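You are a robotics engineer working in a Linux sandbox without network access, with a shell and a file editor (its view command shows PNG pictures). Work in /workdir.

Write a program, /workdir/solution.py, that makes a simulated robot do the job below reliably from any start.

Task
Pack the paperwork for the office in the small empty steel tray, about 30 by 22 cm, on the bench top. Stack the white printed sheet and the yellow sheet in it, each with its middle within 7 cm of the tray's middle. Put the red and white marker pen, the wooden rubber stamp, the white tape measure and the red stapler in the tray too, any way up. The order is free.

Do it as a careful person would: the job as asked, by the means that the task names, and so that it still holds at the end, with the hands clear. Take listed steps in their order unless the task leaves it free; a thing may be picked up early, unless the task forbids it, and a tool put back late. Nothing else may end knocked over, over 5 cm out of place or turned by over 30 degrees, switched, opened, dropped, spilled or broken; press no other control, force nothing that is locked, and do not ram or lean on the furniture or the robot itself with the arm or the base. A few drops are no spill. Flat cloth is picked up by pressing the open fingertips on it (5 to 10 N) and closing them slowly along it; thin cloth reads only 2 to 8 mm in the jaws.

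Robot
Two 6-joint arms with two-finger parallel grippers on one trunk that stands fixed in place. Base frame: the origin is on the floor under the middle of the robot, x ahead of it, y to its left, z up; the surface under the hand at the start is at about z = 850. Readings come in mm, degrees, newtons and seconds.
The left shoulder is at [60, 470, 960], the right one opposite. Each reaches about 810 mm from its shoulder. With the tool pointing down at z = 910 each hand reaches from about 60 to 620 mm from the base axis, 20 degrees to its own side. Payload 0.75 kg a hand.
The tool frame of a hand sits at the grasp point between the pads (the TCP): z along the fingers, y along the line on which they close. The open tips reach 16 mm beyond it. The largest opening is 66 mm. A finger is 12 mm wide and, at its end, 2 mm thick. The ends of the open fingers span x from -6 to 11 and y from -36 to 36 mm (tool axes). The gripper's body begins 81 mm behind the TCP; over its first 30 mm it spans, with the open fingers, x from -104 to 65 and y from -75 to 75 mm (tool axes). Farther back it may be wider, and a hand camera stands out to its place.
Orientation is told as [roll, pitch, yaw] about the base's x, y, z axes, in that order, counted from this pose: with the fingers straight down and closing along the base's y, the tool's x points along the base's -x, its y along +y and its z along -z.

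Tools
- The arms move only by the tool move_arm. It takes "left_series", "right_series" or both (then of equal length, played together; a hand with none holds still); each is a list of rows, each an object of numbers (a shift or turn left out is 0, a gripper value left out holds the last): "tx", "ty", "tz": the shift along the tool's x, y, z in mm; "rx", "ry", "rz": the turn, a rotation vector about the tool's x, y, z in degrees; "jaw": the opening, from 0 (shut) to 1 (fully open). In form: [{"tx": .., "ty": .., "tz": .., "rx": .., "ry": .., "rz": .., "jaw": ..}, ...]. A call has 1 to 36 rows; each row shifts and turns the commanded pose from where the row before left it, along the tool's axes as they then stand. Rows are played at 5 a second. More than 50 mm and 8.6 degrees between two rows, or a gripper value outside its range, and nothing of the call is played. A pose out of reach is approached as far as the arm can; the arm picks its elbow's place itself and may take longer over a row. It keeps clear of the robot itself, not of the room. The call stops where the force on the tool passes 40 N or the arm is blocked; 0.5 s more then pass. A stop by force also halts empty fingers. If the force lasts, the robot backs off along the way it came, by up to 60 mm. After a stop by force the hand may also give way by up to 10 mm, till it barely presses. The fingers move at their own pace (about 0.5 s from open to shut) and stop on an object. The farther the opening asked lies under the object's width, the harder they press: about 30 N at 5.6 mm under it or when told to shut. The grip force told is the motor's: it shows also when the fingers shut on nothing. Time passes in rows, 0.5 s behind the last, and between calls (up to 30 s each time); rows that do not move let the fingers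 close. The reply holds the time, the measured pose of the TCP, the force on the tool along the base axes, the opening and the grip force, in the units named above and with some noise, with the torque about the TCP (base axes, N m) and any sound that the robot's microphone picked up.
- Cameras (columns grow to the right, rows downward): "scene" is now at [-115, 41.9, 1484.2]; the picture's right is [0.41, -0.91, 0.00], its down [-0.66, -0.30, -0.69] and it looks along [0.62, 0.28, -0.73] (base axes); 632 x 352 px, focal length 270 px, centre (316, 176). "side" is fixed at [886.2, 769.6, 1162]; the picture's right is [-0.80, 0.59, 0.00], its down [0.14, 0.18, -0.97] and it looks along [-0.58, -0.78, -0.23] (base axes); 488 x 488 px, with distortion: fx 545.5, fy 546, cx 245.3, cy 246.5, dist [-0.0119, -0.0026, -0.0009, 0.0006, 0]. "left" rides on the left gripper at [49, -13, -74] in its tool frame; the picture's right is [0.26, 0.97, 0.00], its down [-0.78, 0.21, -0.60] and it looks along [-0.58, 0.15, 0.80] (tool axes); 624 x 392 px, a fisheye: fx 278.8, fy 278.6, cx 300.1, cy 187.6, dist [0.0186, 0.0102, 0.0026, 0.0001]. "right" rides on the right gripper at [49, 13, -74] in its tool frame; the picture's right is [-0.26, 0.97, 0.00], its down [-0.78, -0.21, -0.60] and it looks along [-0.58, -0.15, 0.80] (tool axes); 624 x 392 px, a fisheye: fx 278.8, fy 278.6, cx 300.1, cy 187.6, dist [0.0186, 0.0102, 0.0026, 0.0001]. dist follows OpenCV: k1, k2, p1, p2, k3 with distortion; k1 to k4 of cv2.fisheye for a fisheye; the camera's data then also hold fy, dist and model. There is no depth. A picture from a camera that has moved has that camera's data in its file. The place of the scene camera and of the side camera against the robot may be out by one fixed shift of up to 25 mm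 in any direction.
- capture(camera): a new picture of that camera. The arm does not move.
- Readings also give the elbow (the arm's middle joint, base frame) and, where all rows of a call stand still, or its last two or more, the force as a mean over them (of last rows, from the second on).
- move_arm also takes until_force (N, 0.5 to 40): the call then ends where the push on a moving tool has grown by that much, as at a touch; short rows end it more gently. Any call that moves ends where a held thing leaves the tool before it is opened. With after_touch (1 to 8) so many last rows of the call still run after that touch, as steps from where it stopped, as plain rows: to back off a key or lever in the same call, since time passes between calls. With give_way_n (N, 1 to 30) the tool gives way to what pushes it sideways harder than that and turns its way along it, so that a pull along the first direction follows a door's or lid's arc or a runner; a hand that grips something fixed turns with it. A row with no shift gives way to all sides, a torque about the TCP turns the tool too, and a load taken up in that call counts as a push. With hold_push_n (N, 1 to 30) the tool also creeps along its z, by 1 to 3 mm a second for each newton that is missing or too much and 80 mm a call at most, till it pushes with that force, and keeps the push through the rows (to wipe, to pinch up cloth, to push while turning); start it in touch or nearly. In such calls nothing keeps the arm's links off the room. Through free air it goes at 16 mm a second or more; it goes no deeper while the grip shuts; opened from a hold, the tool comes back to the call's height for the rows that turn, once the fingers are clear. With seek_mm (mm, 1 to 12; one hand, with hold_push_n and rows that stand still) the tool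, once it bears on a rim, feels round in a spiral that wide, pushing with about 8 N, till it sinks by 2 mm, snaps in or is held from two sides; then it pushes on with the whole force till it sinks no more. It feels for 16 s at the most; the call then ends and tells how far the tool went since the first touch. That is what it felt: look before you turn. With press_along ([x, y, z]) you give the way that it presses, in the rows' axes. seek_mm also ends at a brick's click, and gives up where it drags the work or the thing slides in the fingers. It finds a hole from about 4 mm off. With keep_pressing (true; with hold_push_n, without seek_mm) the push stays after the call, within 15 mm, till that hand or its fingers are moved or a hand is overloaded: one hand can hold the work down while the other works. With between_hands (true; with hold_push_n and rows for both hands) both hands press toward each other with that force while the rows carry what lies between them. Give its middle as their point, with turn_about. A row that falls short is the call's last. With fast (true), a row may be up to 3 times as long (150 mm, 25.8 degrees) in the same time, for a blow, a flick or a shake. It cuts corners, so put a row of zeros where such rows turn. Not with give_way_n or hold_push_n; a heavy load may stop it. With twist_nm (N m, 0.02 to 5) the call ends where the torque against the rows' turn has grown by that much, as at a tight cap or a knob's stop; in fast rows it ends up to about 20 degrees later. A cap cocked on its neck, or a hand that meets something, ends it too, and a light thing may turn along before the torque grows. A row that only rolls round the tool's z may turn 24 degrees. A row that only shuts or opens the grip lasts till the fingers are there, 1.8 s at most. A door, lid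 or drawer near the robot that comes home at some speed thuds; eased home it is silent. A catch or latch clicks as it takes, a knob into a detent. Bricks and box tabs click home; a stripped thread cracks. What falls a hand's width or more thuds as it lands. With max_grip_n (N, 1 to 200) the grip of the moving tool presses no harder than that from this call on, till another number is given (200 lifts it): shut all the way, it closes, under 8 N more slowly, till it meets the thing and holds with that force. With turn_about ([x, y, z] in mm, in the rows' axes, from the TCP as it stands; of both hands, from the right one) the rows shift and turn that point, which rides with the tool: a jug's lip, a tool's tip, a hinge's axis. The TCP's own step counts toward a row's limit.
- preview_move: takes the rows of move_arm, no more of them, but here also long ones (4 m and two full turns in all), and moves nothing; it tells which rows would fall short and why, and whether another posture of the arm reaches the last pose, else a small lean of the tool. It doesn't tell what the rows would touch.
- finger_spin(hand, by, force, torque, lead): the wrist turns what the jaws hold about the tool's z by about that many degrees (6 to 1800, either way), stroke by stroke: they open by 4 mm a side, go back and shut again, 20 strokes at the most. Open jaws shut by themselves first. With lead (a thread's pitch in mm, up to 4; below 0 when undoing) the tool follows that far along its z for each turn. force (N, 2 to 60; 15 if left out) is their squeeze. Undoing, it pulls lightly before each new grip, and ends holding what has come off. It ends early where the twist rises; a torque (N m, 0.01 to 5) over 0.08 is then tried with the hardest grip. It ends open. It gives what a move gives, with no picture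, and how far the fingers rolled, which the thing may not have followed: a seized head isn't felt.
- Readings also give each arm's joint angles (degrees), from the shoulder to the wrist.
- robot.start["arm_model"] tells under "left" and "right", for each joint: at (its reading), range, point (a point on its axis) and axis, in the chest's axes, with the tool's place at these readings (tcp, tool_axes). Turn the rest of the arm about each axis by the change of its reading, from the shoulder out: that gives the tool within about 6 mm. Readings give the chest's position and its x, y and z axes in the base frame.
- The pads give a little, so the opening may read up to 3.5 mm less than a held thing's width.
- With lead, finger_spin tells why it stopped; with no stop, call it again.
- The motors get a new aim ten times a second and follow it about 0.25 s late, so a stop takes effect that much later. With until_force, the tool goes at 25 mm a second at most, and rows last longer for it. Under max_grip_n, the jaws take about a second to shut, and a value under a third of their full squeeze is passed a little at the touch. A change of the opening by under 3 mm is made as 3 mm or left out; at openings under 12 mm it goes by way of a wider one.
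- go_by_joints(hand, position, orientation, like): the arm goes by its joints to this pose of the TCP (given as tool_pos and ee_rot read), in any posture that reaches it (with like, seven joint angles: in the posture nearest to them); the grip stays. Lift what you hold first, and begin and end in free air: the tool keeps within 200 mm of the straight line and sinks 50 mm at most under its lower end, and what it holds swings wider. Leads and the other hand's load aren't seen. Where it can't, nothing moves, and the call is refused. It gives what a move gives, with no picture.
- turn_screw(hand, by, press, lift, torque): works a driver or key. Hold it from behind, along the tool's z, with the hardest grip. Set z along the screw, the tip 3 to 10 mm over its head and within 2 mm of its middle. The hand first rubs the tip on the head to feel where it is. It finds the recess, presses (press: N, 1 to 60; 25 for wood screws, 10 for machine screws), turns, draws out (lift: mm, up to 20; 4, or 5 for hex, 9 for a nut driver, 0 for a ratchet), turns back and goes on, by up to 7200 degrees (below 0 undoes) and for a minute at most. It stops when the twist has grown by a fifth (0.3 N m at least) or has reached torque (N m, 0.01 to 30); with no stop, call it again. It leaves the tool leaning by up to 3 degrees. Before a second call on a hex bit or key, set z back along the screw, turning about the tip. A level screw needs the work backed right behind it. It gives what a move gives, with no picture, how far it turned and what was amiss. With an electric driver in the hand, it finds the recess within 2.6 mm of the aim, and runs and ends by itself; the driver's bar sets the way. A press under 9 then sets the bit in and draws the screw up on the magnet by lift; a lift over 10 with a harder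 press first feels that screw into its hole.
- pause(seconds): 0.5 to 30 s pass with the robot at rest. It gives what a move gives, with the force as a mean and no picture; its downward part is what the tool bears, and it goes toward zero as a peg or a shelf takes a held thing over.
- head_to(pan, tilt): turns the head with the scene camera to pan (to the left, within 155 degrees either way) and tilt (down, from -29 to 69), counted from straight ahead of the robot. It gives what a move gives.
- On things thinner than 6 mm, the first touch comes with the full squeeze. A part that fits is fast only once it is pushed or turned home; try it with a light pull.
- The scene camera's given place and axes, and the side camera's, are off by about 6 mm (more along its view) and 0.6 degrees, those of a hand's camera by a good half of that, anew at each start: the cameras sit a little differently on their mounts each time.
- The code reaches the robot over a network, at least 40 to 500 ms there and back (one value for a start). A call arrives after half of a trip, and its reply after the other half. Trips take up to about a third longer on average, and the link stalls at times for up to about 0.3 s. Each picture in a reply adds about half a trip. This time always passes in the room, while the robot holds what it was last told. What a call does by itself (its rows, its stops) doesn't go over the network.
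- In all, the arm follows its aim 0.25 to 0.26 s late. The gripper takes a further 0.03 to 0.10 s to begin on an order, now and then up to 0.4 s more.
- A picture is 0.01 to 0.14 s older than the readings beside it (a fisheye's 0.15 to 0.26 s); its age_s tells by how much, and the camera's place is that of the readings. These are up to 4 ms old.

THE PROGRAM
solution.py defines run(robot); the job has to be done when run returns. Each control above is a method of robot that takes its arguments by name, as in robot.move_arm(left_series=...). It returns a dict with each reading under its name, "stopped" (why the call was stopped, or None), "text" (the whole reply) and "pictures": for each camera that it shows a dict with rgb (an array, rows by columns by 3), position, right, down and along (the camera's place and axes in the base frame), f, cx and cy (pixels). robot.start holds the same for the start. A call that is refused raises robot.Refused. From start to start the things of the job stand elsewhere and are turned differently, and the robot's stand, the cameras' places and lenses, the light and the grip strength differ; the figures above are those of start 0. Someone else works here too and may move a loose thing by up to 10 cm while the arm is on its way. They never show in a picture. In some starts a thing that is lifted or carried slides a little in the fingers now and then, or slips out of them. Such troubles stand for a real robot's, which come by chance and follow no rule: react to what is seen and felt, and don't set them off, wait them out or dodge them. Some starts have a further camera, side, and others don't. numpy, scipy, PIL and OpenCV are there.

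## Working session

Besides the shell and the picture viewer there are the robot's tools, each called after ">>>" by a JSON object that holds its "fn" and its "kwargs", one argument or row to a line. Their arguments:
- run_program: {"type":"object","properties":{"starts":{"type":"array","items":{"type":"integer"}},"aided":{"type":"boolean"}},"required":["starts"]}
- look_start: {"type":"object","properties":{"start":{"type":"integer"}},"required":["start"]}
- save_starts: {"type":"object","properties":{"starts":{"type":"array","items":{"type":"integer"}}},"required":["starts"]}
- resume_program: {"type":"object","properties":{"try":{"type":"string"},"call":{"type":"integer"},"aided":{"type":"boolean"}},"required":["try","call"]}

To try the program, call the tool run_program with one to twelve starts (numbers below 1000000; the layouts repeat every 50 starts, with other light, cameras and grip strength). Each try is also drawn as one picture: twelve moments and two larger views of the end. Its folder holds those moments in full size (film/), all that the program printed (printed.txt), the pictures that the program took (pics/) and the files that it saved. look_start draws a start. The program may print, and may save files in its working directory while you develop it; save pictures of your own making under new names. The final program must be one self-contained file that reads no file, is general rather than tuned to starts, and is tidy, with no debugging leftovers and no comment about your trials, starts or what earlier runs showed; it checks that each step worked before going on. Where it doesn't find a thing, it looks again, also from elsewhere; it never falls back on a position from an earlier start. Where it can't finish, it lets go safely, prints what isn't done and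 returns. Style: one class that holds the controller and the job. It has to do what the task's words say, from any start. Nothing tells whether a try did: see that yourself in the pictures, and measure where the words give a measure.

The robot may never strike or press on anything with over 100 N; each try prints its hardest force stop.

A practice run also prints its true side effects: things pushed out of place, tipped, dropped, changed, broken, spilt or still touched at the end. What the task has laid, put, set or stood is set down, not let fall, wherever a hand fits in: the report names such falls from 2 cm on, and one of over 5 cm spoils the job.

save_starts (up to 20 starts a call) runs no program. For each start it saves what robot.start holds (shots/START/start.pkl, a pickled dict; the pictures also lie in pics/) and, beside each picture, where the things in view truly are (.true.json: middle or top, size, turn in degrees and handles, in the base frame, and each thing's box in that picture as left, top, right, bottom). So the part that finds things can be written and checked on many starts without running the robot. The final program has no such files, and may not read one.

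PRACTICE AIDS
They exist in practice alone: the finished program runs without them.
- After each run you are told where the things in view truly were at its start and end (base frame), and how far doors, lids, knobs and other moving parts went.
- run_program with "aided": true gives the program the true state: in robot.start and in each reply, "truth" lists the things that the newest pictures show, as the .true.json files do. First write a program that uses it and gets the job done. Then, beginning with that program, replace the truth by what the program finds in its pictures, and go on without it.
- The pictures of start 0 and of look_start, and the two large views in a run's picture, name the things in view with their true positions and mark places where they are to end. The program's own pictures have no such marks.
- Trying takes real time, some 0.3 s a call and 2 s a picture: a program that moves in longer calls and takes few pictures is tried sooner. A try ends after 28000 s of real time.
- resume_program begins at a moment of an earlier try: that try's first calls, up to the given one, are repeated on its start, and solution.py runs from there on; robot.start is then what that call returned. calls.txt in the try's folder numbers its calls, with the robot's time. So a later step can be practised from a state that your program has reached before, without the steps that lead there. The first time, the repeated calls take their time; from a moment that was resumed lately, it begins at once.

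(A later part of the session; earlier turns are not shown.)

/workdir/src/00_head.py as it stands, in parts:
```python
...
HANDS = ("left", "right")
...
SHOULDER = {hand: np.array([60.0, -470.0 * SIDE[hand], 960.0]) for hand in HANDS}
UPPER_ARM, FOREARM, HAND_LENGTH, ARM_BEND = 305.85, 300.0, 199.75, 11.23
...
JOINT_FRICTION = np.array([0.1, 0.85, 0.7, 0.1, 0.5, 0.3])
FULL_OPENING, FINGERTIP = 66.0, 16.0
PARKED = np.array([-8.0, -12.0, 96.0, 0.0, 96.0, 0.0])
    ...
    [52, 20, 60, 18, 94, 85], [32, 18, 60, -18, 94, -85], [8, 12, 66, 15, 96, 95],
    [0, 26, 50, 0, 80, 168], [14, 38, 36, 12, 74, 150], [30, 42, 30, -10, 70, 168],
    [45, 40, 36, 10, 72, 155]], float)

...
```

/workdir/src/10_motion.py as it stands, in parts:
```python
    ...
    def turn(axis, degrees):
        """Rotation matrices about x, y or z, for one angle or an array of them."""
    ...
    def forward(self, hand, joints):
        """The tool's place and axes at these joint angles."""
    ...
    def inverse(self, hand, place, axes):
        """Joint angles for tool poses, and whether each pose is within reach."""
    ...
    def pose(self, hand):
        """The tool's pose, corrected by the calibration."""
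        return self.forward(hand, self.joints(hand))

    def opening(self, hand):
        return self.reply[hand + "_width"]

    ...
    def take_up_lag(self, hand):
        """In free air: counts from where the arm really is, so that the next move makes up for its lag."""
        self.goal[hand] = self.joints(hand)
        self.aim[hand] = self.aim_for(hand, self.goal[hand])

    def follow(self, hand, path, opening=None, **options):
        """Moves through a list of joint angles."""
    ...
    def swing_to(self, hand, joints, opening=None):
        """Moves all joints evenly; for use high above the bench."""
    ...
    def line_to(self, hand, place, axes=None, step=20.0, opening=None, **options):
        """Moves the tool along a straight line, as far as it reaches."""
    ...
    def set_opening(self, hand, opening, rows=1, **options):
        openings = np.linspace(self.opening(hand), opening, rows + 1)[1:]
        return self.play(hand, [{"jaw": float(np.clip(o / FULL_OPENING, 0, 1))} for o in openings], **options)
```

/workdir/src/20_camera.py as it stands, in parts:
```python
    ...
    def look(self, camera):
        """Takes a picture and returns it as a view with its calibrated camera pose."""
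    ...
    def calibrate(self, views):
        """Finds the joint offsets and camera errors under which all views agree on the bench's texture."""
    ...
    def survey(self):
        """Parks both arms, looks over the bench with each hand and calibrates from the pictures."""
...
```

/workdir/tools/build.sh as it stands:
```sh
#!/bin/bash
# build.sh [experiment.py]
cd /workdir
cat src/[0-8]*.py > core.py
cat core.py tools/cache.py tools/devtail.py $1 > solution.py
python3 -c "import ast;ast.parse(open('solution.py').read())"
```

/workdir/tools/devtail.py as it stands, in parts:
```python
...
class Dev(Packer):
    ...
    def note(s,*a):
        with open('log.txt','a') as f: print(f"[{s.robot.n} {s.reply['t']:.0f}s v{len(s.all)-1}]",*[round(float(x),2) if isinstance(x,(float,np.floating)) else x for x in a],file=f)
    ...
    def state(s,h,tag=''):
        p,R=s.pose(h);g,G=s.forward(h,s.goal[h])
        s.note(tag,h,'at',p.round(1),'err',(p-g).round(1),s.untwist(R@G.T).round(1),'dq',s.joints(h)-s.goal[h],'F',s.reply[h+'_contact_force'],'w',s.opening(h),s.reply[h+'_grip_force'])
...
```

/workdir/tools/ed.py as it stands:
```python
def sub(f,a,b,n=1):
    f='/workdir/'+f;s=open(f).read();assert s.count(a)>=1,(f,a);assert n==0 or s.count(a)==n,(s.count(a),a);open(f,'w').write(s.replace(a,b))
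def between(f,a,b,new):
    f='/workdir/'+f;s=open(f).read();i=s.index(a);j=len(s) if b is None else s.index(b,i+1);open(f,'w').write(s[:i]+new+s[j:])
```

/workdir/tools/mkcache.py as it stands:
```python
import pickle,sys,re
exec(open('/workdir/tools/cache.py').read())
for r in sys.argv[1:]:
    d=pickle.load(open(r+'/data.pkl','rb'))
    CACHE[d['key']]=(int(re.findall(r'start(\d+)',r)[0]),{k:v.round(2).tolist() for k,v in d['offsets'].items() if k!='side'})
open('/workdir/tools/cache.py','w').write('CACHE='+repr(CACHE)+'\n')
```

View /workdir/view/m.png

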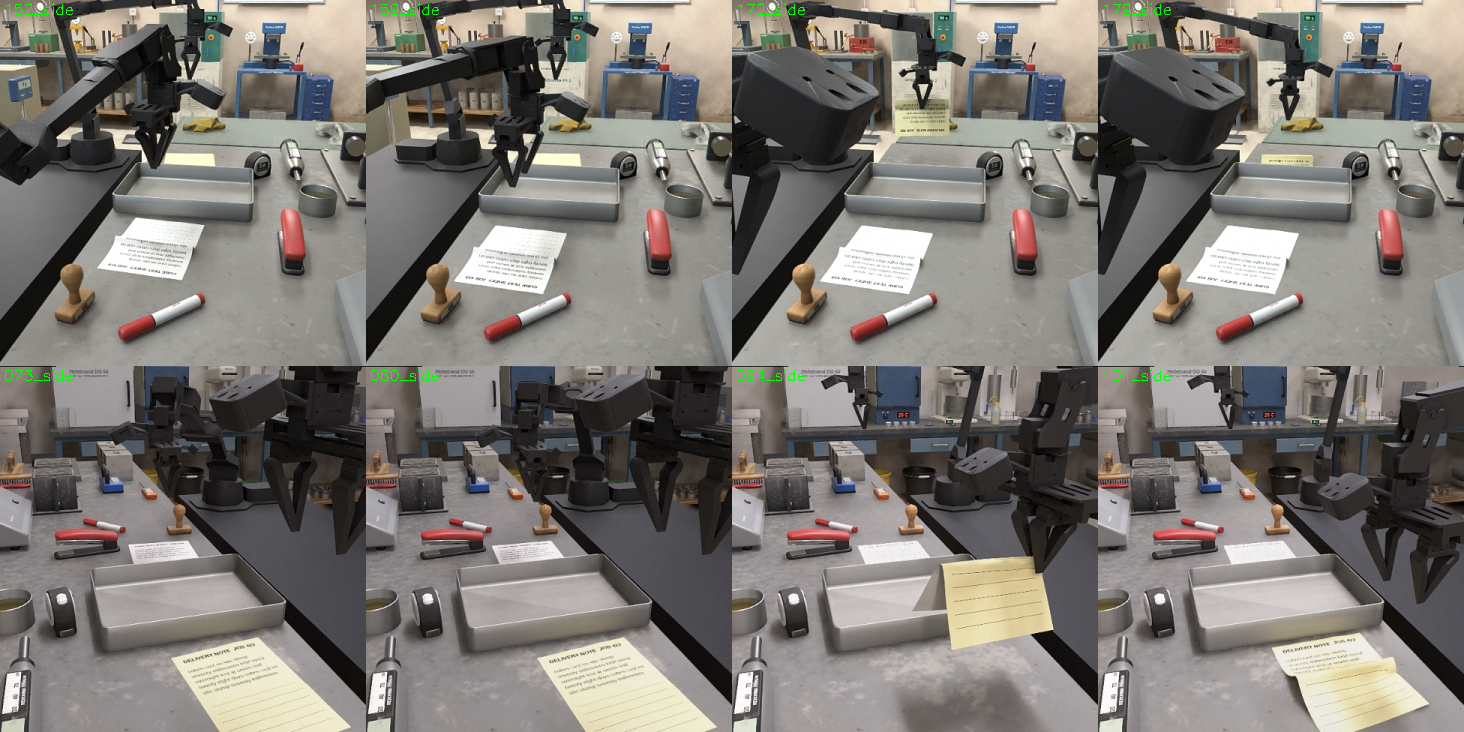

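```bash
cd /workdir; python3 tools/mkcache.py runs/005_start1 runs/005_start2
cd tools; python3 - <<'E'
from ed import *
sub('src/00_head.py','''[14, 38, 36, 12, 74, 150], [30, 42, 30, -10, 70, 168],
    [45, 40, 36, 10, 72, 155]]''','''[14, 32, 44, 12, 70, 150], [30, 34, 42, -10, 66, 168],
    [45, 33, 44, 10, 70, 155]]''')
sub('src/00_head.py','FULL_OPENING, F','JOINT_STIFFNESS = np.array([4600.0, 4000.0])  # N mm per degree, shoulder and elbow\nFULL_OPENING, F')
open('/workdir/src/10_motion.py','a').write('''    def press(self, hand, force):
        """Bears down with shoulder and elbow alone, so that the wrist keeps both fingertips level."""
        joints = self.goal[hand].copy()
        reach = np.linalg.norm((self.forward(hand, joints)[0] - SHOULDER[hand])[:2])
        levers = np.array([reach, reach - UPPER_ARM * np.sin(np.radians(joints[1] + ARM_BEND))])
        joints[1:3] += force * levers / JOINT_STIFFNESS
        self.lead[hand] *= [0, 1, 1, 0, 0, 0]
        return self.follow(hand, np.linspace(self.goal[hand], joints, 4)[1:])

''')
E
cd ..
cat > /tmp/e.py <<'E'
def sheet(d,name,c):
    t=d.truth[name];return (np.array(t['centre'])-c).round().tolist(),t['top_z'],t['lies_open']
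def pinch(d,h,name,op,F,shut):
        T=d.truth[name];k=np.array(T['own_corners']);e=k[1]-k[0]
        yaw=(np.degrees(np.arctan2(e[1],e[0]))+90)%180-90
        c=np.array(T['centre']);c[2]=850
        R=d.turn('z',yaw)@d.turn('y',180);out=[]
        def go(z,step,tag,free=True):
            d.line_to(h,c+[0,0,z],R,step=step);d.state(h,tag)
            if free: d.take_up_lag(h)
        tilt=lambda:round(float(np.degrees(d.pose(h)[1][2,1])),2)
        d.swing_to(h,d.inverse(h,c+[0,0,130],R)[0],op);d.take_up_lag(h);d.look(h)
        go(60,15,'near');go(30,8,'near');go(17,5,'touch',False)
        d.press(h,F);d.state(h,'push');out+=[tilt(),d.reply[h+'_contact_force'][2]]
        d.set_opening(h,shut,int((op-shut)/4));d.state(h,'shut');d.look(h);out+=[tilt(),d.opening(h),sheet(d,name,c)]
        go(150,12,'up');d.look(h);out+=[d.opening(h),'HELD' if d.truth[name]['centre'][2]>890 else 'lost']
        go(40,12,'down');go(17,5,'down',False);d.press(h,F)
        d.set_opening(h,min(66,op+8),10)
        d.line_to(h,c+[0,0,130],R,step=15);d.look(h);d.note('RES',h,op,F,shut,*out,sheet(d,name,c))
        d.take_up_lag(h);d.swing_to(h,PARKED,66)
def experiment(d):
    d.survey()
    for h in HANDS: d.take_up_lag(h)
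    i=[414.3,264.3,276.0,263.7,260.9,323.5,267.1,314.0,320.4,333.0,319.5,284.4]
    i=int(np.argmin(np.abs(np.array(i)-d.robot.start['left_tool_pos'][0])))
    V=list(product((66,50,36),(8,13),(0,5)))
    pinch(d,'right','cube test sheet',*V[i]);pinch(d,'left','delivery note',*V[i])
E
tools/build.sh /tmp/e.py
```

```text
(no output)
```

>>> {"fn": "run_program", "kwargs": {
  "starts": [0,3,4,5,6,7,8,9,10,11,12,13],
  "aided": true
}}

```text
start 0: the program ran to its end; ended at 152 s after 80 calls; force stops 0; side effects: none; picture: runs/006_start0/film.png
truly, at the start (base frame, mm): cube test sheet middle [360.0, -40.0, 850.0], its own corners [[443.0, 58.0, 850.0], [295.0, 71.0, 850.0], [277.0, -138.0, 850.0], [425.0, -151.0, 850.0]], 100% lying open; sample tray middle [390.0, 200.0, 872.0], turned 0.0 degrees; delivery note middle [360.0, 440.0, 850.0], its own corners [[421.0, 553.0, 850.0], [274.0, 535.0, 850.0], [299.0, 327.0, 850.0], [446.0, 345.0, 850.0]], 100% lying open; marker pen middle [537.0, -186.0, 859.0], turned -43.0 degrees; rubber stamp middle [254.0, -65.0, 889.0], turned -82.0 degrees; stapler middle [551.0, -12.0, 866.0], turned 137.0 degrees; tape measure middle [591.0, 243.0, 883.0], turned -91.0 degrees; stapler arm middle [550.0, -11.0, 891.0], turned to -0.0 degrees (shut 0.0, open 9.0); rebound hammer plunger middle [650.0, 318.0, 875.0], slid to -0.0 (shut 0.0, open 60.0); rebound hammer middle [650.0, 470.0, 877.0], turned -90.0 degrees; mould oil pot middle [680.0, 180.0, 872.0], turned -90.0 degrees; ultrasonic pulse tester sliding probe middle [820.0, 295.0, 914.0], slid to 0.0 (shut 0.0, open 46.0)
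truly, at the end (base frame, mm): cube test sheet middle [361.0, -31.0, 863.0], its own corners [[447.0, 43.0, 897.0], [302.0, 71.0, 890.0], [273.0, -117.0, 859.0], [420.0, -139.0, 852.0]], 92% lying open; sample tray middle [390.0, 200.0, 872.0], turned 0.0 degrees; delivery note middle [355.0, 449.0, 857.0], its own corners [[419.0, 548.0, 863.0], [272.0, 529.0, 871.0], [292.0, 350.0, 852.0], [439.0, 366.0, 850.0]], 89% lying open; marker pen middle [537.0, -186.0, 859.0], turned -43.0 degrees; rubber stamp middle [254.0, -65.0, 889.0], turned -82.0 degrees; stapler middle [551.0, -12.0, 866.0], turned 137.0 degrees; tape measure middle [591.0, 243.0, 883.0], turned -91.0 degrees; probe thermometer middle [290.0, -620.0, 860.0], turned -90.0 degrees; cover meter middle [400.0, -681.0, 893.0], turned -90.0 degrees; mould of fresh concrete middle [590.0, -500.0, 906.0], turned -90.0 degrees; mould of fresh concrete middle [590.0, -670.0, 906.0], turned -90.0 degrees; rebound hammer middle [650.0, 470.0, 877.0], turned -90.0 degrees; concrete cube middle [350.0, -850.0, 900.0], turned -90.0 degrees; duster middle [365.0, 865.0, 863.0], its own corners [[426.0, 937.0, 852.0], [437.0, 862.0, 856.0], [282.0, 823.0, 851.0], [316.0, 918.0, 851.0]], 36% lying open; rebound hammer plunger middle [650.0, 318.0, 875.0], slid to -0.0 (shut 0.0, open 60.0)
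truly, parts that move: stapler arm turns from 0 (shut) to 9 (open) degrees: -0 at the start, -0 to -0 on the way, -0 at the end; rebound hammer plunger slides from 0 (shut) to 60 (open) mm: -0 at the start, -0 to -0 on the way, -0 at the end; ultrasonic pulse tester sliding probe slides from 0 (shut) to 46 (open) mm: 0 at the start, 0 to 0 on the way, 0 at the end; bench scale tare button slides from 0 (shut) to 2 (open) mm: -0 at the start, -0 to -0 on the way, -0 at the end; ultrasonic pulse tester pulse button slides from 0 (shut) to 4 (open) mm: -0 at the start, -0 to -0 on the way, -0 at the end; ultrasonic pulse tester power switch turns from 0 (shut) to 60 (open) degrees: 0 at the start, 0 to 0 on the way, 0 at the end; cube height gauge jaw slides from 0 (shut) to 80 (open) mm: 0.3 at the start, 0.3 to 0.3 on the way, 0.3 at the end; tag printer lid turns from 0 (shut) to 85 (open) degrees: -0 at the start, -0 to -0 on the way, -0 at the end

start 3: the program ran to its end; ended at 153 s after 80 calls; force stops 0; side effects: none; picture: runs/006_start3/film.png
truly, at the start (base frame, mm): cube test sheet middle [360.0, -90.0, 850.0], its own corners [[443.0, 8.0, 850.0], [295.0, 21.0, 850.0], [277.0, -188.0, 850.0], [425.0, -201.0, 850.0]], 100% lying open; sample tray middle [390.0, 150.0, 872.0], turned 0.0 degrees; delivery note middle [360.0, 390.0, 850.0], its own corners [[421.0, 503.0, 850.0], [274.0, 485.0, 850.0], [299.0, 277.0, 850.0], [446.0, 295.0, 850.0]], 100% lying open; marker pen middle [507.0, -277.0, 859.0], turned -117.0 degrees; rubber stamp middle [263.0, -362.0, 889.0], turned -67.0 degrees; stapler middle [523.0, -141.0, 866.0], turned -10.0 degrees; tape measure middle [490.0, 330.0, 883.0], turned 55.0 degrees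; stapler arm middle [524.0, -141.0, 891.0], turned to -0.0 degrees (shut 0.0, open 9.0)
truly, at the end (base frame, mm): cube test sheet middle [358.0, -109.0, 855.0], its own corners [[441.0, -27.0, 850.0], [294.0, -11.0, 850.0], [278.0, -191.0, 866.0], [424.0, -203.0, 850.0]], 87% lying open; sample tray middle [390.0, 150.0, 872.0], turned 0.0 degrees; delivery note middle [358.0, 378.0, 854.0], its own corners [[422.0, 478.0, 850.0], [275.0, 462.0, 850.0], [293.0, 281.0, 850.0], [440.0, 295.0, 850.0]], 90% lying open; marker pen middle [507.0, -277.0, 859.0], turned -117.0 degrees; rubber stamp middle [263.0, -362.0, 889.0], turned -67.0 degrees; stapler middle [523.0, -141.0, 866.0], turned -10.0 degrees; tape measure middle [490.0, 330.0, 883.0], turned 55.0 degrees; probe thermometer middle [290.0, -670.0, 860.0], turned -90.0 degrees; mould of fresh concrete middle [590.0, -550.0, 906.0], turned -90.0 degrees; cover meter middle [400.0, -731.0, 893.0], turned -90.0 degrees; mould of fresh concrete middle [590.0, -720.0, 906.0], turned -90.0 degrees; rebound hammer middle [650.0, 420.0, 877.0], turned -90.0 degrees; duster middle [365.0, 815.0, 863.0], its own corners [[426.0, 887.0, 852.0], [437.0, 812.0, 856.0], [282.0, 773.0, 851.0], [316.0, 868.0, 851.0]], 36% lying open; bench scale tare button middle [694.0, -410.0, 914.0], slid to -0.0 (shut 0.0, open 2.0); concrete cube middle [350.0, -900.0, 900.0], turned -90.0 degrees; rebound hammer plunger middle [650.0, 268.0, 875.0], slid to -0.0 (shut 0.0, open 60.0)
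truly, parts that move: stapler arm turns from 0 (shut) to 9 (open) degrees: -0 at the start, -0 to -0 on the way, -0 at the end; rebound hammer plunger slides from 0 (shut) to 60 (open) mm: -0 at the start, -0 to -0 on the way, -0 at the end; bench scale tare button slides from 0 (shut) to 2 (open) mm: -0 at the start, -0 to -0 on the way, -0 at the end; ultrasonic pulse tester sliding probe slides from 0 (shut) to 46 (open) mm: 0 at the start, 0 to 0 on the way, 0 at the end; ultrasonic pulse tester power switch turns from 0 (shut) to 60 (open) degrees: 0 at the start, 0 to 0 on the way, 0 at the end; ultrasonic pulse tester pulse button slides from 0 (shut) to 4 (open) mm: -0 at the start, -0 to -0 on the way, -0 at the end; cube height gauge jaw slides from 0 (shut) to 80 (open) mm: 0.3 at the start, 0.3 to 0.3 on the way, 0.3 at the end; tag printer lid turns from 0 (shut) to 85 (open) degrees: -0 at the start, -0 to -0 on the way, -0 at the end

start 4: the program ran to its end; ended at 165 s after 80 calls; force stops 0; side effects: none; picture: runs/006_start4/film.png
truly, at the start (base frame, mm): cube test sheet middle [360.0, -140.0, 850.0], its own corners [[443.0, -42.0, 850.0], [295.0, -29.0, 850.0], [277.0, -238.0, 850.0], [425.0, -251.0, 850.0]], 100% lying open; sample tray middle [390.0, 100.0, 872.0], turned 0.0 degrees; delivery note middle [360.0, 340.0, 850.0], its own corners [[421.0, 453.0, 850.0], [274.0, 435.0, 850.0], [299.0, 227.0, 850.0], [446.0, 245.0, 850.0]], 100% lying open; marker pen middle [434.0, -409.0, 859.0], turned 70.0 degrees; rubber stamp middle [301.0, -287.0, 889.0], turned 130.0 degrees; stapler middle [591.0, -146.0, 866.0], turned 116.0 degrees; tape measure middle [581.0, 188.0, 883.0], turned -95.0 degrees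; stapler arm middle [590.0, -145.0, 891.0], turned to -0.0 degrees (shut 0.0, open 9.0); rebound hammer plunger middle [650.0, 218.0, 875.0], slid to -0.0 (shut 0.0, open 60.0); mould oil pot middle [680.0, 80.0, 872.0], turned -90.0 degrees
truly, at the end (base frame, mm): cube test sheet middle [358.0, -139.0, 853.0], its own corners [[439.0, -44.0, 850.0], [292.0, -33.0, 850.0], [277.0, -234.0, 850.0], [425.0, -246.0, 850.0]], 99% lying open; sample tray middle [390.0, 100.0, 872.0], turned 0.0 degrees; delivery note middle [356.0, 335.0, 853.0], its own corners [[419.0, 443.0, 850.0], [272.0, 428.0, 850.0], [293.0, 227.0, 853.0], [440.0, 242.0, 850.0]], 99% lying open; marker pen middle [434.0, -409.0, 859.0], turned 70.0 degrees; rubber stamp middle [301.0, -287.0, 889.0], turned 130.0 degrees; stapler middle [591.0, -146.0, 866.0], turned 116.0 degrees; tape measure middle [581.0, 188.0, 883.0], turned -95.0 degrees; probe thermometer middle [290.0, -720.0, 860.0], turned -90.0 degrees; mould of fresh concrete middle [590.0, -600.0, 906.0], turned -90.0 degrees; duster middle [365.0, 765.0, 863.0], its own corners [[426.0, 837.0, 852.0], [437.0, 762.0, 856.0], [282.0, 723.0, 851.0], [316.0, 818.0, 851.0]], 36% lying open; cover meter middle [400.0, -781.0, 893.0], turned -90.0 degrees; rebound hammer middle [650.0, 370.0, 877.0], turned -90.0 degrees; bench scale tare button middle [694.0, -460.0, 914.0], slid to -0.0 (shut 0.0, open 2.0); mould of fresh concrete middle [590.0, -770.0, 906.0], turned -90.0 degrees
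truly, parts that move: stapler arm turns from 0 (shut) to 9 (open) degrees: -0 at the start, -0 to -0 on the way, -0 at the end; rebound hammer plunger slides from 0 (shut) to 60 (open) mm: -0 at the start, -0 to -0 on the way, -0 at the end; bench scale tare button slides from 0 (shut) to 2 (open) mm: -0 at the start, -0 to -0 on the way, -0 at the end; ultrasonic pulse tester sliding probe slides from 0 (shut) to 46 (open) mm: 0 at the start, 0 to 0 on the way, 0 at the end; ultrasonic pulse tester power switch turns from 0 (shut) to 60 (open) degrees: 0 at the start, 0 to 0 on the way, 0 at the end; ultrasonic pulse tester pulse button slides from 0 (shut) to 4 (open) mm: -0 at the start, -0 to -0 on the way, -0 at the end; cube height gauge jaw slides from 0 (shut) to 80 (open) mm: 0.3 at the start, 0.3 to 0.3 on the way, 0.3 at the end; tag printer lid turns from 0 (shut) to 85 (open) degrees: -0 at the start, -0 to -0 on the way, -0 at the end

start 5: the program ran to its end; ended at 173 s after 80 calls; force stops 0; side effects: none; picture: runs/006_start5/film.png
truly, at the start (base frame, mm): cube test sheet middle [410.0, -90.0, 850.0], its own corners [[493.0, 8.0, 850.0], [345.0, 21.0, 850.0], [327.0, -188.0, 850.0], [475.0, -201.0, 850.0]], 100% lying open; sample tray middle [440.0, 150.0, 872.0], turned 0.0 degrees; delivery note middle [410.0, 390.0, 850.0], its own corners [[471.0, 503.0, 850.0], [324.0, 485.0, 850.0], [349.0, 277.0, 850.0], [496.0, 295.0, 850.0]], 100% lying open; marker pen middle [581.0, -308.0, 859.0], turned 13.0 degrees; rubber stamp middle [338.0, -262.0, 889.0], turned -70.0 degrees; stapler middle [678.0, -137.0, 866.0], turned -172.0 degrees; tape measure middle [749.0, 217.0, 883.0], turned 28.0 degrees;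 stapler arm middle [677.0, -137.0, 891.0], turned to -0.0 degrees (shut 0.0, open 9.0)
truly, at the end (base frame, mm): cube test sheet middle [407.0, -92.0, 851.0], its own corners [[490.0, 7.0, 850.0], [342.0, 19.0, 850.0], [325.0, -190.0, 850.0], [473.0, -202.0, 850.0]], 100% lying open; sample tray middle [440.0, 150.0, 872.0], turned 0.0 degrees; delivery note middle [405.0, 388.0, 854.0], its own corners [[466.0, 497.0, 850.0], [319.0, 479.0, 851.0], [344.0, 278.0, 850.0], [491.0, 297.0, 852.0]], 99% lying open; marker pen middle [581.0, -308.0, 859.0], turned 13.0 degrees; rubber stamp middle [338.0, -262.0, 889.0], turned -70.0 degrees; stapler middle [678.0, -137.0, 866.0], turned -172.0 degrees; tape measure middle [749.0, 217.0, 883.0], turned 28.0 degrees; probe thermometer middle [340.0, -670.0, 860.0], turned -90.0 degrees; cover meter middle [450.0, -731.0, 893.0], turned -90.0 degrees; mould of fresh concrete middle [640.0, -550.0, 906.0], turned -90.0 degrees; duster middle [415.0, 815.0, 863.0], its own corners [[476.0, 887.0, 852.0], [487.0, 812.0, 856.0], [332.0, 773.0, 851.0], [366.0, 868.0, 851.0]], 36% lying open; mould of fresh concrete middle [640.0, -720.0, 906.0], turned -90.0 degrees; rebound hammer middle [700.0, 420.0, 877.0], turned -90.0 degrees; concrete cube middle [400.0, -900.0, 900.0], turned -90.0 degrees; bench scale tare button middle [744.0, -410.0, 914.0], slid to -0.0 (shut 0.0, open 2.0)
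truly, parts that move: stapler arm turns from 0 (shut) to 9 (open) degrees: -0 at the start, -0 to -0 on the way, -0 at the end; bench scale tare button slides from 0 (shut) to 2 (open) mm: -0 at the start, -0 to -0 on the way, -0 at the end; rebound hammer plunger slides from 0 (shut) to 60 (open) mm: -0 at the start, -0 to -0 on the way, -0 at the end; ultrasonic pulse tester sliding probe slides from 0 (shut) to 46 (open) mm: 0 at the start, 0 to 0 on the way, 0 at the end; ultrasonic pulse tester power switch turns from 0 (shut) to 60 (open) degrees: 0 at the start, 0 to 0 on the way, 0 at the end; ultrasonic pulse tester pulse button slides from 0 (shut) to 4 (open) mm: -0 at the start, -0 to -0 on the way, -0 at the end; tag printer lid turns from 0 (shut) to 85 (open) degrees: -0 at the start, -0 to -0 on the way, -0 at the end; cube height gauge jaw slides from 0 (shut) to 80 (open) mm: 0.3 at the start, 0.3 to 0.3 on the way, 0.3 at the end

start 6: the program ran to its end; ended at 150 s after 80 calls; force stops 0; side effects: none; picture: runs/006_start6/film.png
truly, at the start (base frame, mm): cube test sheet middle [360.0, -90.0, 850.0], its own corners [[443.0, 8.0, 850.0], [295.0, 21.0, 850.0], [277.0, -188.0, 850.0], [425.0, -201.0, 850.0]], 100% lying open; sample tray middle [390.0, 150.0, 872.0], turned 0.0 degrees; delivery note middle [360.0, 390.0, 850.0], its own corners [[421.0, 503.0, 850.0], [274.0, 485.0, 850.0], [299.0, 277.0, 850.0], [446.0, 295.0, 850.0]], 100% lying open; marker pen middle [524.0, -263.0, 859.0], turned -30.0 degrees; rubber stamp middle [295.0, -238.0, 889.0], turned -47.0 degrees; stapler middle [530.0, -128.0, 866.0], turned -179.0 degrees; tape measure middle [577.0, 370.0, 883.0], turned 62.0 degrees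; stapler arm middle [529.0, -128.0, 891.0], turned to -0.0 degrees (shut 0.0, open 9.0)
truly, at the end (base frame, mm): cube test sheet middle [349.0, -96.0, 853.0], its own corners [[430.0, -10.0, 850.0], [282.0, 1.0, 850.0], [267.0, -181.0, 850.0], [415.0, -192.0, 850.0]], 89% lying open; sample tray middle [390.0, 150.0, 872.0], turned 0.0 degrees; delivery note middle [356.0, 401.0, 855.0], its own corners [[416.0, 505.0, 874.0], [271.0, 490.0, 850.0], [295.0, 294.0, 850.0], [442.0, 314.0, 850.0]], 95% lying open; marker pen middle [524.0, -263.0, 859.0], turned -30.0 degrees; rubber stamp middle [295.0, -238.0, 889.0], turned -47.0 degrees; stapler middle [530.0, -128.0, 866.0], turned -179.0 degrees; tape measure middle [577.0, 370.0, 883.0], turned 62.0 degrees; probe thermometer middle [290.0, -670.0, 860.0], turned -90.0 degrees; mould of fresh concrete middle [590.0, -550.0, 906.0], turned -90.0 degrees; cover meter middle [400.0, -731.0, 893.0], turned -90.0 degrees; mould of fresh concrete middle [590.0, -720.0, 906.0], turned -90.0 degrees; rebound hammer middle [650.0, 420.0, 877.0], turned -90.0 degrees; duster middle [365.0, 815.0, 863.0], its own corners [[426.0, 887.0, 852.0], [437.0, 812.0, 856.0], [282.0, 773.0, 851.0], [316.0, 868.0, 851.0]], 36% lying open; bench scale tare button middle [694.0, -410.0, 914.0], slid to -0.0 (shut 0.0, open 2.0); concrete cube middle [350.0, -900.0, 900.0], turned -90.0 degrees; rebound hammer plunger middle [650.0, 268.0, 875.0], slid to -0.0 (shut 0.0, open 60.0)
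truly, parts that move: stapler arm turns from 0 (shut) to 9 (open) degrees: -0 at the start, -0 to -0 on the way, -0 at the end; rebound hammer plunger slides from 0 (shut) to 60 (open) mm: -0 at the start, -0 to -0 on the way, -0 at the end; bench scale tare button slides from 0 (shut) to 2 (open) mm: -0 at the start, -0 to -0 on the way, -0 at the end; ultrasonic pulse tester sliding probe slides from 0 (shut) to 46 (open) mm: 0 at the start, 0 to 0 on the way, 0 at the end; ultrasonic pulse tester pulse button slides from 0 (shut) to 4 (open) mm: -0 at the start, -0 to -0 on the way, -0 at the end; ultrasonic pulse tester power switch turns from 0 (shut) to 60 (open) degrees: 0 at the start, 0 to 0 on the way, 0 at the end; cube height gauge jaw slides from 0 (shut) to 80 (open) mm: 0.3 at the start, 0.3 to 0.3 on the way, 0.3 at the end; tag printer lid turns from 0 (shut) to 85 (open) degrees: -0 at the start, -0 to -0 on the way, -0 at the end

start 7: the program ran to its end; ended at 153 s after 80 calls; force stops 0; side effects: none; picture: runs/006_start7/film.png
truly, at the start (base frame, mm): cube test sheet middle [360.0, -90.0, 850.0], its own corners [[443.0, 8.0, 850.0], [295.0, 21.0, 850.0], [277.0, -188.0, 850.0], [425.0, -201.0, 850.0]], 100% lying open; sample tray middle [390.0, 150.0, 872.0], turned 0.0 degrees; delivery note middle [360.0, 390.0, 850.0], its own corners [[421.0, 503.0, 850.0], [274.0, 485.0, 850.0], [299.0, 277.0, 850.0], [446.0, 295.0, 850.0]], 100% lying open; marker pen middle [451.0, -326.0, 859.0], turned 125.0 degrees; rubber stamp middle [335.0, -269.0, 889.0], turned -64.0 degrees; stapler middle [591.0, -237.0, 866.0], turned 74.0 degrees; tape measure middle [541.0, 350.0, 883.0], turned 75.0 degrees; stapler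 arm middle [591.0, -236.0, 891.0], turned to -0.0 degrees (shut 0.0, open 9.0); rebound hammer plunger middle [650.0, 268.0, 875.0], slid to -0.0 (shut 0.0, open 60.0); mould oil pot middle [680.0, 130.0, 872.0], turned -90.0 degrees
truly, at the end (base frame, mm): cube test sheet middle [362.0, -73.0, 853.0], its own corners [[444.0, 9.0, 850.0], [296.0, 23.0, 850.0], [282.0, -157.0, 850.0], [430.0, -166.0, 851.0]], 87% lying open; sample tray middle [390.0, 150.0, 872.0], turned 0.0 degrees; delivery note middle [357.0, 375.0, 853.0], its own corners [[418.0, 477.0, 850.0], [271.0, 458.0, 851.0], [293.0, 276.0, 850.0], [440.0, 291.0, 850.0]], 91% lying open; marker pen middle [451.0, -326.0, 859.0], turned 125.0 degrees; rubber stamp middle [335.0, -269.0, 889.0], turned -64.0 degrees; stapler middle [591.0, -237.0, 866.0], turned 74.0 degrees; tape measure middle [541.0, 350.0, 883.0], turned 75.0 degrees; probe thermometer middle [290.0, -670.0, 860.0], turned -90.0 degrees; mould of fresh concrete middle [590.0, -550.0, 906.0], turned -90.0 degrees; cover meter middle [400.0, -731.0, 893.0], turned -90.0 degrees; mould of fresh concrete middle [590.0, -720.0, 906.0], turned -90.0 degrees; rebound hammer middle [650.0, 420.0, 877.0], turned -90.0 degrees; duster middle [365.0, 815.0, 863.0], its own corners [[426.0, 887.0, 852.0], [437.0, 812.0, 856.0], [282.0, 773.0, 851.0], [316.0, 868.0, 851.0]], 36% lying open; bench scale tare button middle [694.0, -410.0, 914.0], slid to -0.0 (shut 0.0, open 2.0); stapler arm middle [591.0, -236.0, 891.0], turned to -0.0 degrees (shut 0.0, open 9.0); concrete cube middle [350.0, -900.0, 900.0], turned -90.0 degrees
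truly, parts that move: stapler arm turns from 0 (shut) to 9 (open) degrees: -0 at the start, -0 to -0 on the way, -0 at the end; rebound hammer plunger slides from 0 (shut) to 60 (open) mm: -0 at the start, -0 to -0 on the way, -0 at the end; bench scale tare button slides from 0 (shut) to 2 (open) mm: -0 at the start, -0 to -0 on the way, -0 at the end; ultrasonic pulse tester sliding probe slides from 0 (shut) to 46 (open) mm: 0 at the start, 0 to 0 on the way, 0 at the end; ultrasonic pulse tester power switch turns from 0 (shut) to 60 (open) degrees: 0 at the start, 0 to 0 on the way, 0 at the end; ultrasonic pulse tester pulse button slides from 0 (shut) to 4 (open) mm: -0 at the start, -0 to -0 on the way, -0 at the end; cube height gauge jaw slides from 0 (shut) to 80 (open) mm: 0.3 at the start, 0.3 to 0.3 on the way, 0.3 at the end; tag printer lid turns from 0 (shut) to 85 (open) degrees: -0 at the start, -0 to -0 on the way, -0 at the end

start 8: the program ran to its end; ended at 148 s after 80 calls; force stops 0; side effects: none; picture: runs/006_start8/film.png
truly, at the start (base frame, mm): cube test sheet middle [360.0, -140.0, 850.0], its own corners [[443.0, -42.0, 850.0], [295.0, -29.0, 850.0], [277.0, -238.0, 850.0], [425.0, -251.0, 850.0]], 100% lying open; sample tray middle [471.0, 103.0, 872.0], turned -1.0 degrees; delivery note middle [360.0, 340.0, 850.0], its own corners [[421.0, 453.0, 850.0], [274.0, 435.0, 850.0], [299.0, 227.0, 850.0], [446.0, 245.0, 850.0]], 100% lying open; marker pen middle [564.0, -324.0, 859.0], turned 107.0 degrees; rubber stamp middle [341.0, -311.0, 889.0], turned 81.0 degrees; stapler middle [669.0, -172.0, 866.0], turned -150.0 degrees; tape measure middle [565.0, 283.0, 883.0], turned 49.0 degrees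; stapler arm middle [668.0, -173.0, 891.0], turned to -0.0 degrees (shut 0.0, open 9.0); rebound hammer plunger middle [650.0, 217.0, 875.0], slid to -0.0 (shut 0.0, open 60.0)
truly, at the end (base frame, mm): cube test sheet middle [356.0, -138.0, 854.0], its own corners [[439.0, -46.0, 850.0], [292.0, -31.0, 850.0], [274.0, -229.0, 866.0], [420.0, -244.0, 850.0]], 97% lying open; sample tray middle [471.0, 103.0, 872.0], turned -1.0 degrees; delivery note middle [352.0, 346.0, 852.0], its own corners [[415.0, 454.0, 850.0], [268.0, 439.0, 850.0], [289.0, 238.0, 851.0], [436.0, 253.0, 850.0]], 99% lying open; marker pen middle [564.0, -324.0, 859.0], turned 107.0 degrees; rubber stamp middle [341.0, -311.0, 889.0], turned 81.0 degrees; stapler middle [669.0, -172.0, 866.0], turned -150.0 degrees; tape measure middle [565.0, 283.0, 883.0], turned 49.0 degrees; probe thermometer middle [290.0, -720.0, 860.0], turned -90.0 degrees; mould of fresh concrete middle [590.0, -600.0, 906.0], turned -90.0 degrees; duster middle [365.0, 765.0, 863.0], its own corners [[427.0, 837.0, 852.0], [437.0, 762.0, 856.0], [282.0, 723.0, 851.0], [316.0, 818.0, 851.0]], 36% lying open; cover meter middle [400.0, -781.0, 893.0], turned -90.0 degrees; rebound hammer middle [650.0, 370.0, 877.0], turned -90.0 degrees; bench scale tare button middle [694.0, -460.0, 914.0], slid to -0.0 (shut 0.0, open 2.0); mould of fresh concrete middle [590.0, -770.0, 906.0], turned -90.0 degrees
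truly, parts that move: stapler arm turns from 0 (shut) to 9 (open) degrees: -0 at the start, -0 to -0 on the way, -0 at the end; rebound hammer plunger slides from 0 (shut) to 60 (open) mm: -0 at the start, -0 to -0 on the way, -0 at the end; bench scale tare button slides from 0 (shut) to 2 (open) mm: -0 at the start, -0 to -0 on the way, -0 at the end; ultrasonic pulse tester sliding probe slides from 0 (shut) to 46 (open) mm: 0 at the start, 0 to 0 on the way, 0 at the end; ultrasonic pulse tester pulse button slides from 0 (shut) to 4 (open) mm: -0 at the start, -0 to -0 on the way, -0 at the end; ultrasonic pulse tester power switch turns from 0 (shut) to 60 (open) degrees: 0 at the start, 0 to 0 on the way, 0 at the end; cube height gauge jaw slides from 0 (shut) to 80 (open) mm: 0.3 at the start, 0.3 to 0.3 on the way, 0.3 at the end; tag printer lid turns from 0 (shut) to 85 (open) degrees: -0 at the start, -0 to -0 on the way, -0 at the end

start 9: the program ran to its end; ended at 178 s after 80 calls; force stops 0; side effects: none; picture: runs/006_start9/film.png
truly, at the start (base frame, mm): cube test sheet middle [360.0, -90.0, 850.0], its own corners [[443.0, 8.0, 850.0], [295.0, 21.0, 850.0], [277.0, -188.0, 850.0], [425.0, -201.0, 850.0]], 100% lying open; sample tray middle [390.0, 150.0, 872.0], turned 0.0 degrees; delivery note middle [360.0, 390.0, 850.0], its own corners [[421.0, 503.0, 850.0], [274.0, 485.0, 850.0], [299.0, 277.0, 850.0], [446.0, 295.0, 850.0]], 100% lying open; marker pen middle [568.0, -239.0, 859.0], turned -52.0 degrees; rubber stamp middle [287.0, -353.0, 889.0], turned 35.0 degrees; stapler middle [623.0, -49.0, 866.0], turned -30.0 degrees; tape measure middle [597.0, 231.0, 883.0], turned -36.0 degrees; rebound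 hammer plunger middle [650.0, 268.0, 875.0], slid to -0.0 (shut 0.0, open 60.0); stapler arm middle [624.0, -50.0, 891.0], turned to -0.0 degrees (shut 0.0, open 9.0); mould oil pot middle [680.0, 130.0, 872.0], turned -90.0 degrees
truly, at the end (base frame, mm): cube test sheet middle [356.0, -93.0, 854.0], its own corners [[437.0, -8.0, 850.0], [290.0, 3.0, 857.0], [274.0, -178.0, 850.0], [421.0, -191.0, 850.0]], 90% lying open; sample tray middle [390.0, 150.0, 872.0], turned 0.0 degrees; delivery note middle [356.0, 381.0, 857.0], its own corners [[422.0, 483.0, 850.0], [275.0, 470.0, 855.0], [290.0, 280.0, 871.0], [437.0, 290.0, 866.0]], 94% lying open; marker pen middle [568.0, -239.0, 859.0], turned -52.0 degrees; rubber stamp middle [287.0, -353.0, 889.0], turned 35.0 degrees; stapler middle [623.0, -49.0, 866.0], turned -30.0 degrees; tape measure middle [597.0, 231.0, 883.0], turned -36.0 degrees; probe thermometer middle [290.0, -670.0, 860.0], turned -90.0 degrees; mould of fresh concrete middle [590.0, -550.0, 906.0], turned -90.0 degrees; cover meter middle [400.0, -731.0, 893.0], turned -90.0 degrees; mould of fresh concrete middle [590.0, -720.0, 906.0], turned -90.0 degrees; duster middle [365.0, 815.0, 863.0], its own corners [[426.0, 887.0, 852.0], [437.0, 812.0, 856.0], [282.0, 773.0, 851.0], [316.0, 868.0, 851.0]], 36% lying open; rebound hammer middle [650.0, 420.0, 877.0], turned -90.0 degrees; bench scale tare button middle [694.0, -410.0, 914.0], slid to -0.0 (shut 0.0, open 2.0); concrete cube middle [350.0, -900.0, 900.0], turned -90.0 degrees
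truly, parts that move: rebound hammer plunger slides from 0 (shut) to 60 (open) mm: -0 at the start, -0 to -0 on the way, -0 at the end; stapler arm turns from 0 (shut) to 9 (open) degrees: -0 at the start, -0 to -0 on the way, -0 at the end; bench scale tare button slides from 0 (shut) to 2 (open) mm: -0 at the start, -0 to -0 on the way, -0 at the end; ultrasonic pulse tester sliding probe slides from 0 (shut) to 46 (open) mm: 0 at the start, 0 to 0 on the way, 0 at the end; ultrasonic pulse tester power switch turns from 0 (shut) to 60 (open) degrees: 0 at the start, 0 to 0 on the way, 0 at the end; ultrasonic pulse tester pulse button slides from 0 (shut) to 4 (open) mm: -0 at the start, -0 to -0 on the way, -0 at the end; tag printer lid turns from 0 (shut) to 85 (open) degrees: -0 at the start, -0 to -0 on the way, -0 at the end; tag printer print button slides from 0 (shut) to 4 (open) mm: -0 at the start, -0 to -0 on the way, -0 at the end

start 10: the program ran to its end; ended at 144 s after 80 calls; force stops 0; side effects: none; picture: runs/006_start10/film.png
truly, at the start (base frame, mm): cube test sheet middle [410.0, -90.0, 850.0], its own corners [[493.0, 8.0, 850.0], [345.0, 21.0, 850.0], [327.0, -188.0, 850.0], [475.0, -201.0, 850.0]], 100% lying open; sample tray middle [440.0, 150.0, 872.0], turned 0.0 degrees; delivery note middle [410.0, 390.0, 850.0], its own corners [[471.0, 503.0, 850.0], [324.0, 485.0, 850.0], [349.0, 277.0, 850.0], [496.0, 295.0, 850.0]], 100% lying open; marker pen middle [442.0, -278.0, 859.0], turned 3.0 degrees; rubber stamp middle [443.0, -330.0, 889.0], turned -177.0 degrees; stapler middle [665.0, -115.0, 866.0], turned 170.0 degrees; tape measure middle [629.0, 357.0, 883.0], turned -68.0 degrees;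 stapler arm middle [664.0, -115.0, 891.0], turned to -0.0 degrees (shut 0.0, open 9.0); rebound hammer plunger middle [700.0, 267.0, 875.0], slid to -0.0 (shut 0.0, open 60.0)
truly, at the end (base frame, mm): cube test sheet middle [405.0, -103.0, 851.0], its own corners [[488.0, -7.0, 850.0], [341.0, 6.0, 850.0], [322.0, -199.0, 850.0], [469.0, -213.0, 850.0]], 100% lying open; sample tray middle [440.0, 150.0, 872.0], turned 0.0 degrees; delivery note middle [405.0, 401.0, 858.0], its own corners [[469.0, 506.0, 862.0], [322.0, 491.0, 861.0], [339.0, 299.0, 870.0], [487.0, 309.0, 867.0]], 96% lying open; marker pen middle [442.0, -278.0, 859.0], turned 3.0 degrees; rubber stamp middle [443.0, -330.0, 889.0], turned -177.0 degrees; stapler middle [665.0, -115.0, 866.0], turned 170.0 degrees; tape measure middle [629.0, 357.0, 883.0], turned -68.0 degrees; probe thermometer middle [340.0, -670.0, 860.0], turned -90.0 degrees; cover meter middle [450.0, -731.0, 893.0], turned -90.0 degrees; mould of fresh concrete middle [640.0, -550.0, 906.0], turned -90.0 degrees; duster middle [415.0, 815.0, 863.0], its own corners [[477.0, 887.0, 852.0], [487.0, 812.0, 856.0], [332.0, 773.0, 851.0], [366.0, 868.0, 851.0]], 36% lying open; mould of fresh concrete middle [640.0, -720.0, 906.0], turned -90.0 degrees; rebound hammer middle [700.0, 420.0, 877.0], turned -90.0 degrees; concrete cube middle [400.0, -900.0, 900.0], turned -90.0 degrees; bench scale tare button middle [744.0, -410.0, 914.0], slid to -0.0 (shut 0.0, open 2.0)
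truly, parts that move: stapler arm turns from 0 (shut) to 9 (open) degrees: -0 at the start, -0 to -0 on the way, -0 at the end; rebound hammer plunger slides from 0 (shut) to 60 (open) mm: -0 at the start, -0 to -0 on the way, -0 at the end; bench scale tare button slides from 0 (shut) to 2 (open) mm: -0 at the start, -0 to -0 on the way, -0 at the end; ultrasonic pulse tester sliding probe slides from 0 (shut) to 46 (open) mm: 0 at the start, 0 to 0 on the way, 0 at the end; ultrasonic pulse tester power switch turns from 0 (shut) to 60 (open) degrees: 0 at the start, 0 to 0 on the way, 0 at the end; ultrasonic pulse tester pulse button slides from 0 (shut) to 4 (open) mm: -0 at the start, -0 to -0 on the way, -0 at the end; tag printer lid turns from 0 (shut) to 85 (open) degrees: -0 at the start, -0 to -0 on the way, -0 at the end; cube height gauge jaw slides from 0 (shut) to 80 (open) mm: 0.3 at the start, 0.3 to 0.3 on the way, 0.3 at the end

start 11: the program ran to its end; ended at 151 s after 80 calls; force stops 0; side effects: none; picture: runs/006_start11/film.png
truly, at the start (base frame, mm): cube test sheet middle [410.0, -140.0, 850.0], its own corners [[493.0, -42.0, 850.0], [345.0, -29.0, 850.0], [327.0, -238.0, 850.0], [475.0, -251.0, 850.0]], 100% lying open; sample tray middle [399.0, 94.0, 872.0], turned -2.0 degrees; delivery note middle [410.0, 340.0, 850.0], its own corners [[471.0, 453.0, 850.0], [324.0, 435.0, 850.0], [349.0, 227.0, 850.0], [496.0, 245.0, 850.0]], 100% lying open; marker pen middle [544.0, -370.0, 859.0], turned 154.0 degrees; rubber stamp middle [388.0, -390.0, 889.0], turned 82.0 degrees; stapler middle [669.0, -159.0, 866.0], turned -158.0 degrees; tape measure middle [589.0, 193.0, 883.0], turned -98.0 degrees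; stapler arm middle [668.0, -160.0, 891.0], turned to -0.0 degrees (shut 0.0, open 9.0); rebound hammer plunger middle [700.0, 218.0, 875.0], slid to -0.0 (shut 0.0, open 60.0); mould oil pot middle [730.0, 80.0, 872.0], turned -90.0 degrees
truly, at the end (base frame, mm): cube test sheet middle [408.0, -128.0, 856.0], its own corners [[501.0, -51.0, 858.0], [358.0, -16.0, 854.0], [319.0, -214.0, 859.0], [465.0, -236.0, 854.0]], 94% lying open; sample tray middle [399.0, 94.0, 872.0], turned -2.0 degrees; delivery note middle [409.0, 337.0, 852.0], its own corners [[470.0, 447.0, 850.0], [323.0, 430.0, 850.0], [348.0, 225.0, 850.0], [495.0, 245.0, 850.0]], 100% lying open; marker pen middle [544.0, -370.0, 859.0], turned 154.0 degrees; rubber stamp middle [388.0, -390.0, 889.0], turned 82.0 degrees; stapler middle [669.0, -159.0, 866.0], turned -158.0 degrees; tape measure middle [589.0, 193.0, 883.0], turned -98.0 degrees; probe thermometer middle [340.0, -720.0, 860.0], turned -90.0 degrees; duster middle [415.0, 765.0, 863.0], its own corners [[476.0, 837.0, 852.0], [487.0, 762.0, 856.0], [332.0, 723.0, 851.0], [366.0, 818.0, 851.0]], 36% lying open; mould of fresh concrete middle [640.0, -600.0, 906.0], turned -90.0 degrees; cover meter middle [450.0, -781.0, 893.0], turned -90.0 degrees; mould of fresh concrete middle [640.0, -770.0, 906.0], turned -90.0 degrees; bench scale tare button middle [744.0, -460.0, 914.0], slid to -0.0 (shut 0.0, open 2.0); rebound hammer middle [700.0, 370.0, 877.0], turned -90.0 degrees
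truly, parts that move: stapler arm turns from 0 (shut) to 9 (open) degrees: -0 at the start, -0 to -0 on the way, -0 at the end; rebound hammer plunger slides from 0 (shut) to 60 (open) mm: -0 at the start, -0 to -0 on the way, -0 at the end; bench scale tare button slides from 0 (shut) to 2 (open) mm: -0 at the start, -0 to -0 on the way, -0 at the end; ultrasonic pulse tester sliding probe slides from 0 (shut) to 46 (open) mm: 0 at the start, 0 to 0 on the way, 0 at the end; ultrasonic pulse tester power switch turns from 0 (shut) to 60 (open) degrees: 0 at the start, 0 to 0 on the way, 0 at the end; ultrasonic pulse tester pulse button slides from 0 (shut) to 4 (open) mm: -0 at the start, -0 to -0 on the way, -0 at the end; tag printer lid turns from 0 (shut) to 85 (open) degrees: -0 at the start, -0 to -0 on the way, -0 at the end; cube height gauge jaw slides from 0 (shut) to 80 (open) mm: 0.3 at the start, 0.3 to 0.3 on the way, 0.3 at the end

start 12: the program ran to its end; ended at 180 s after 80 calls; force stops 0; side effects: none; picture: runs/006_start12/film.png
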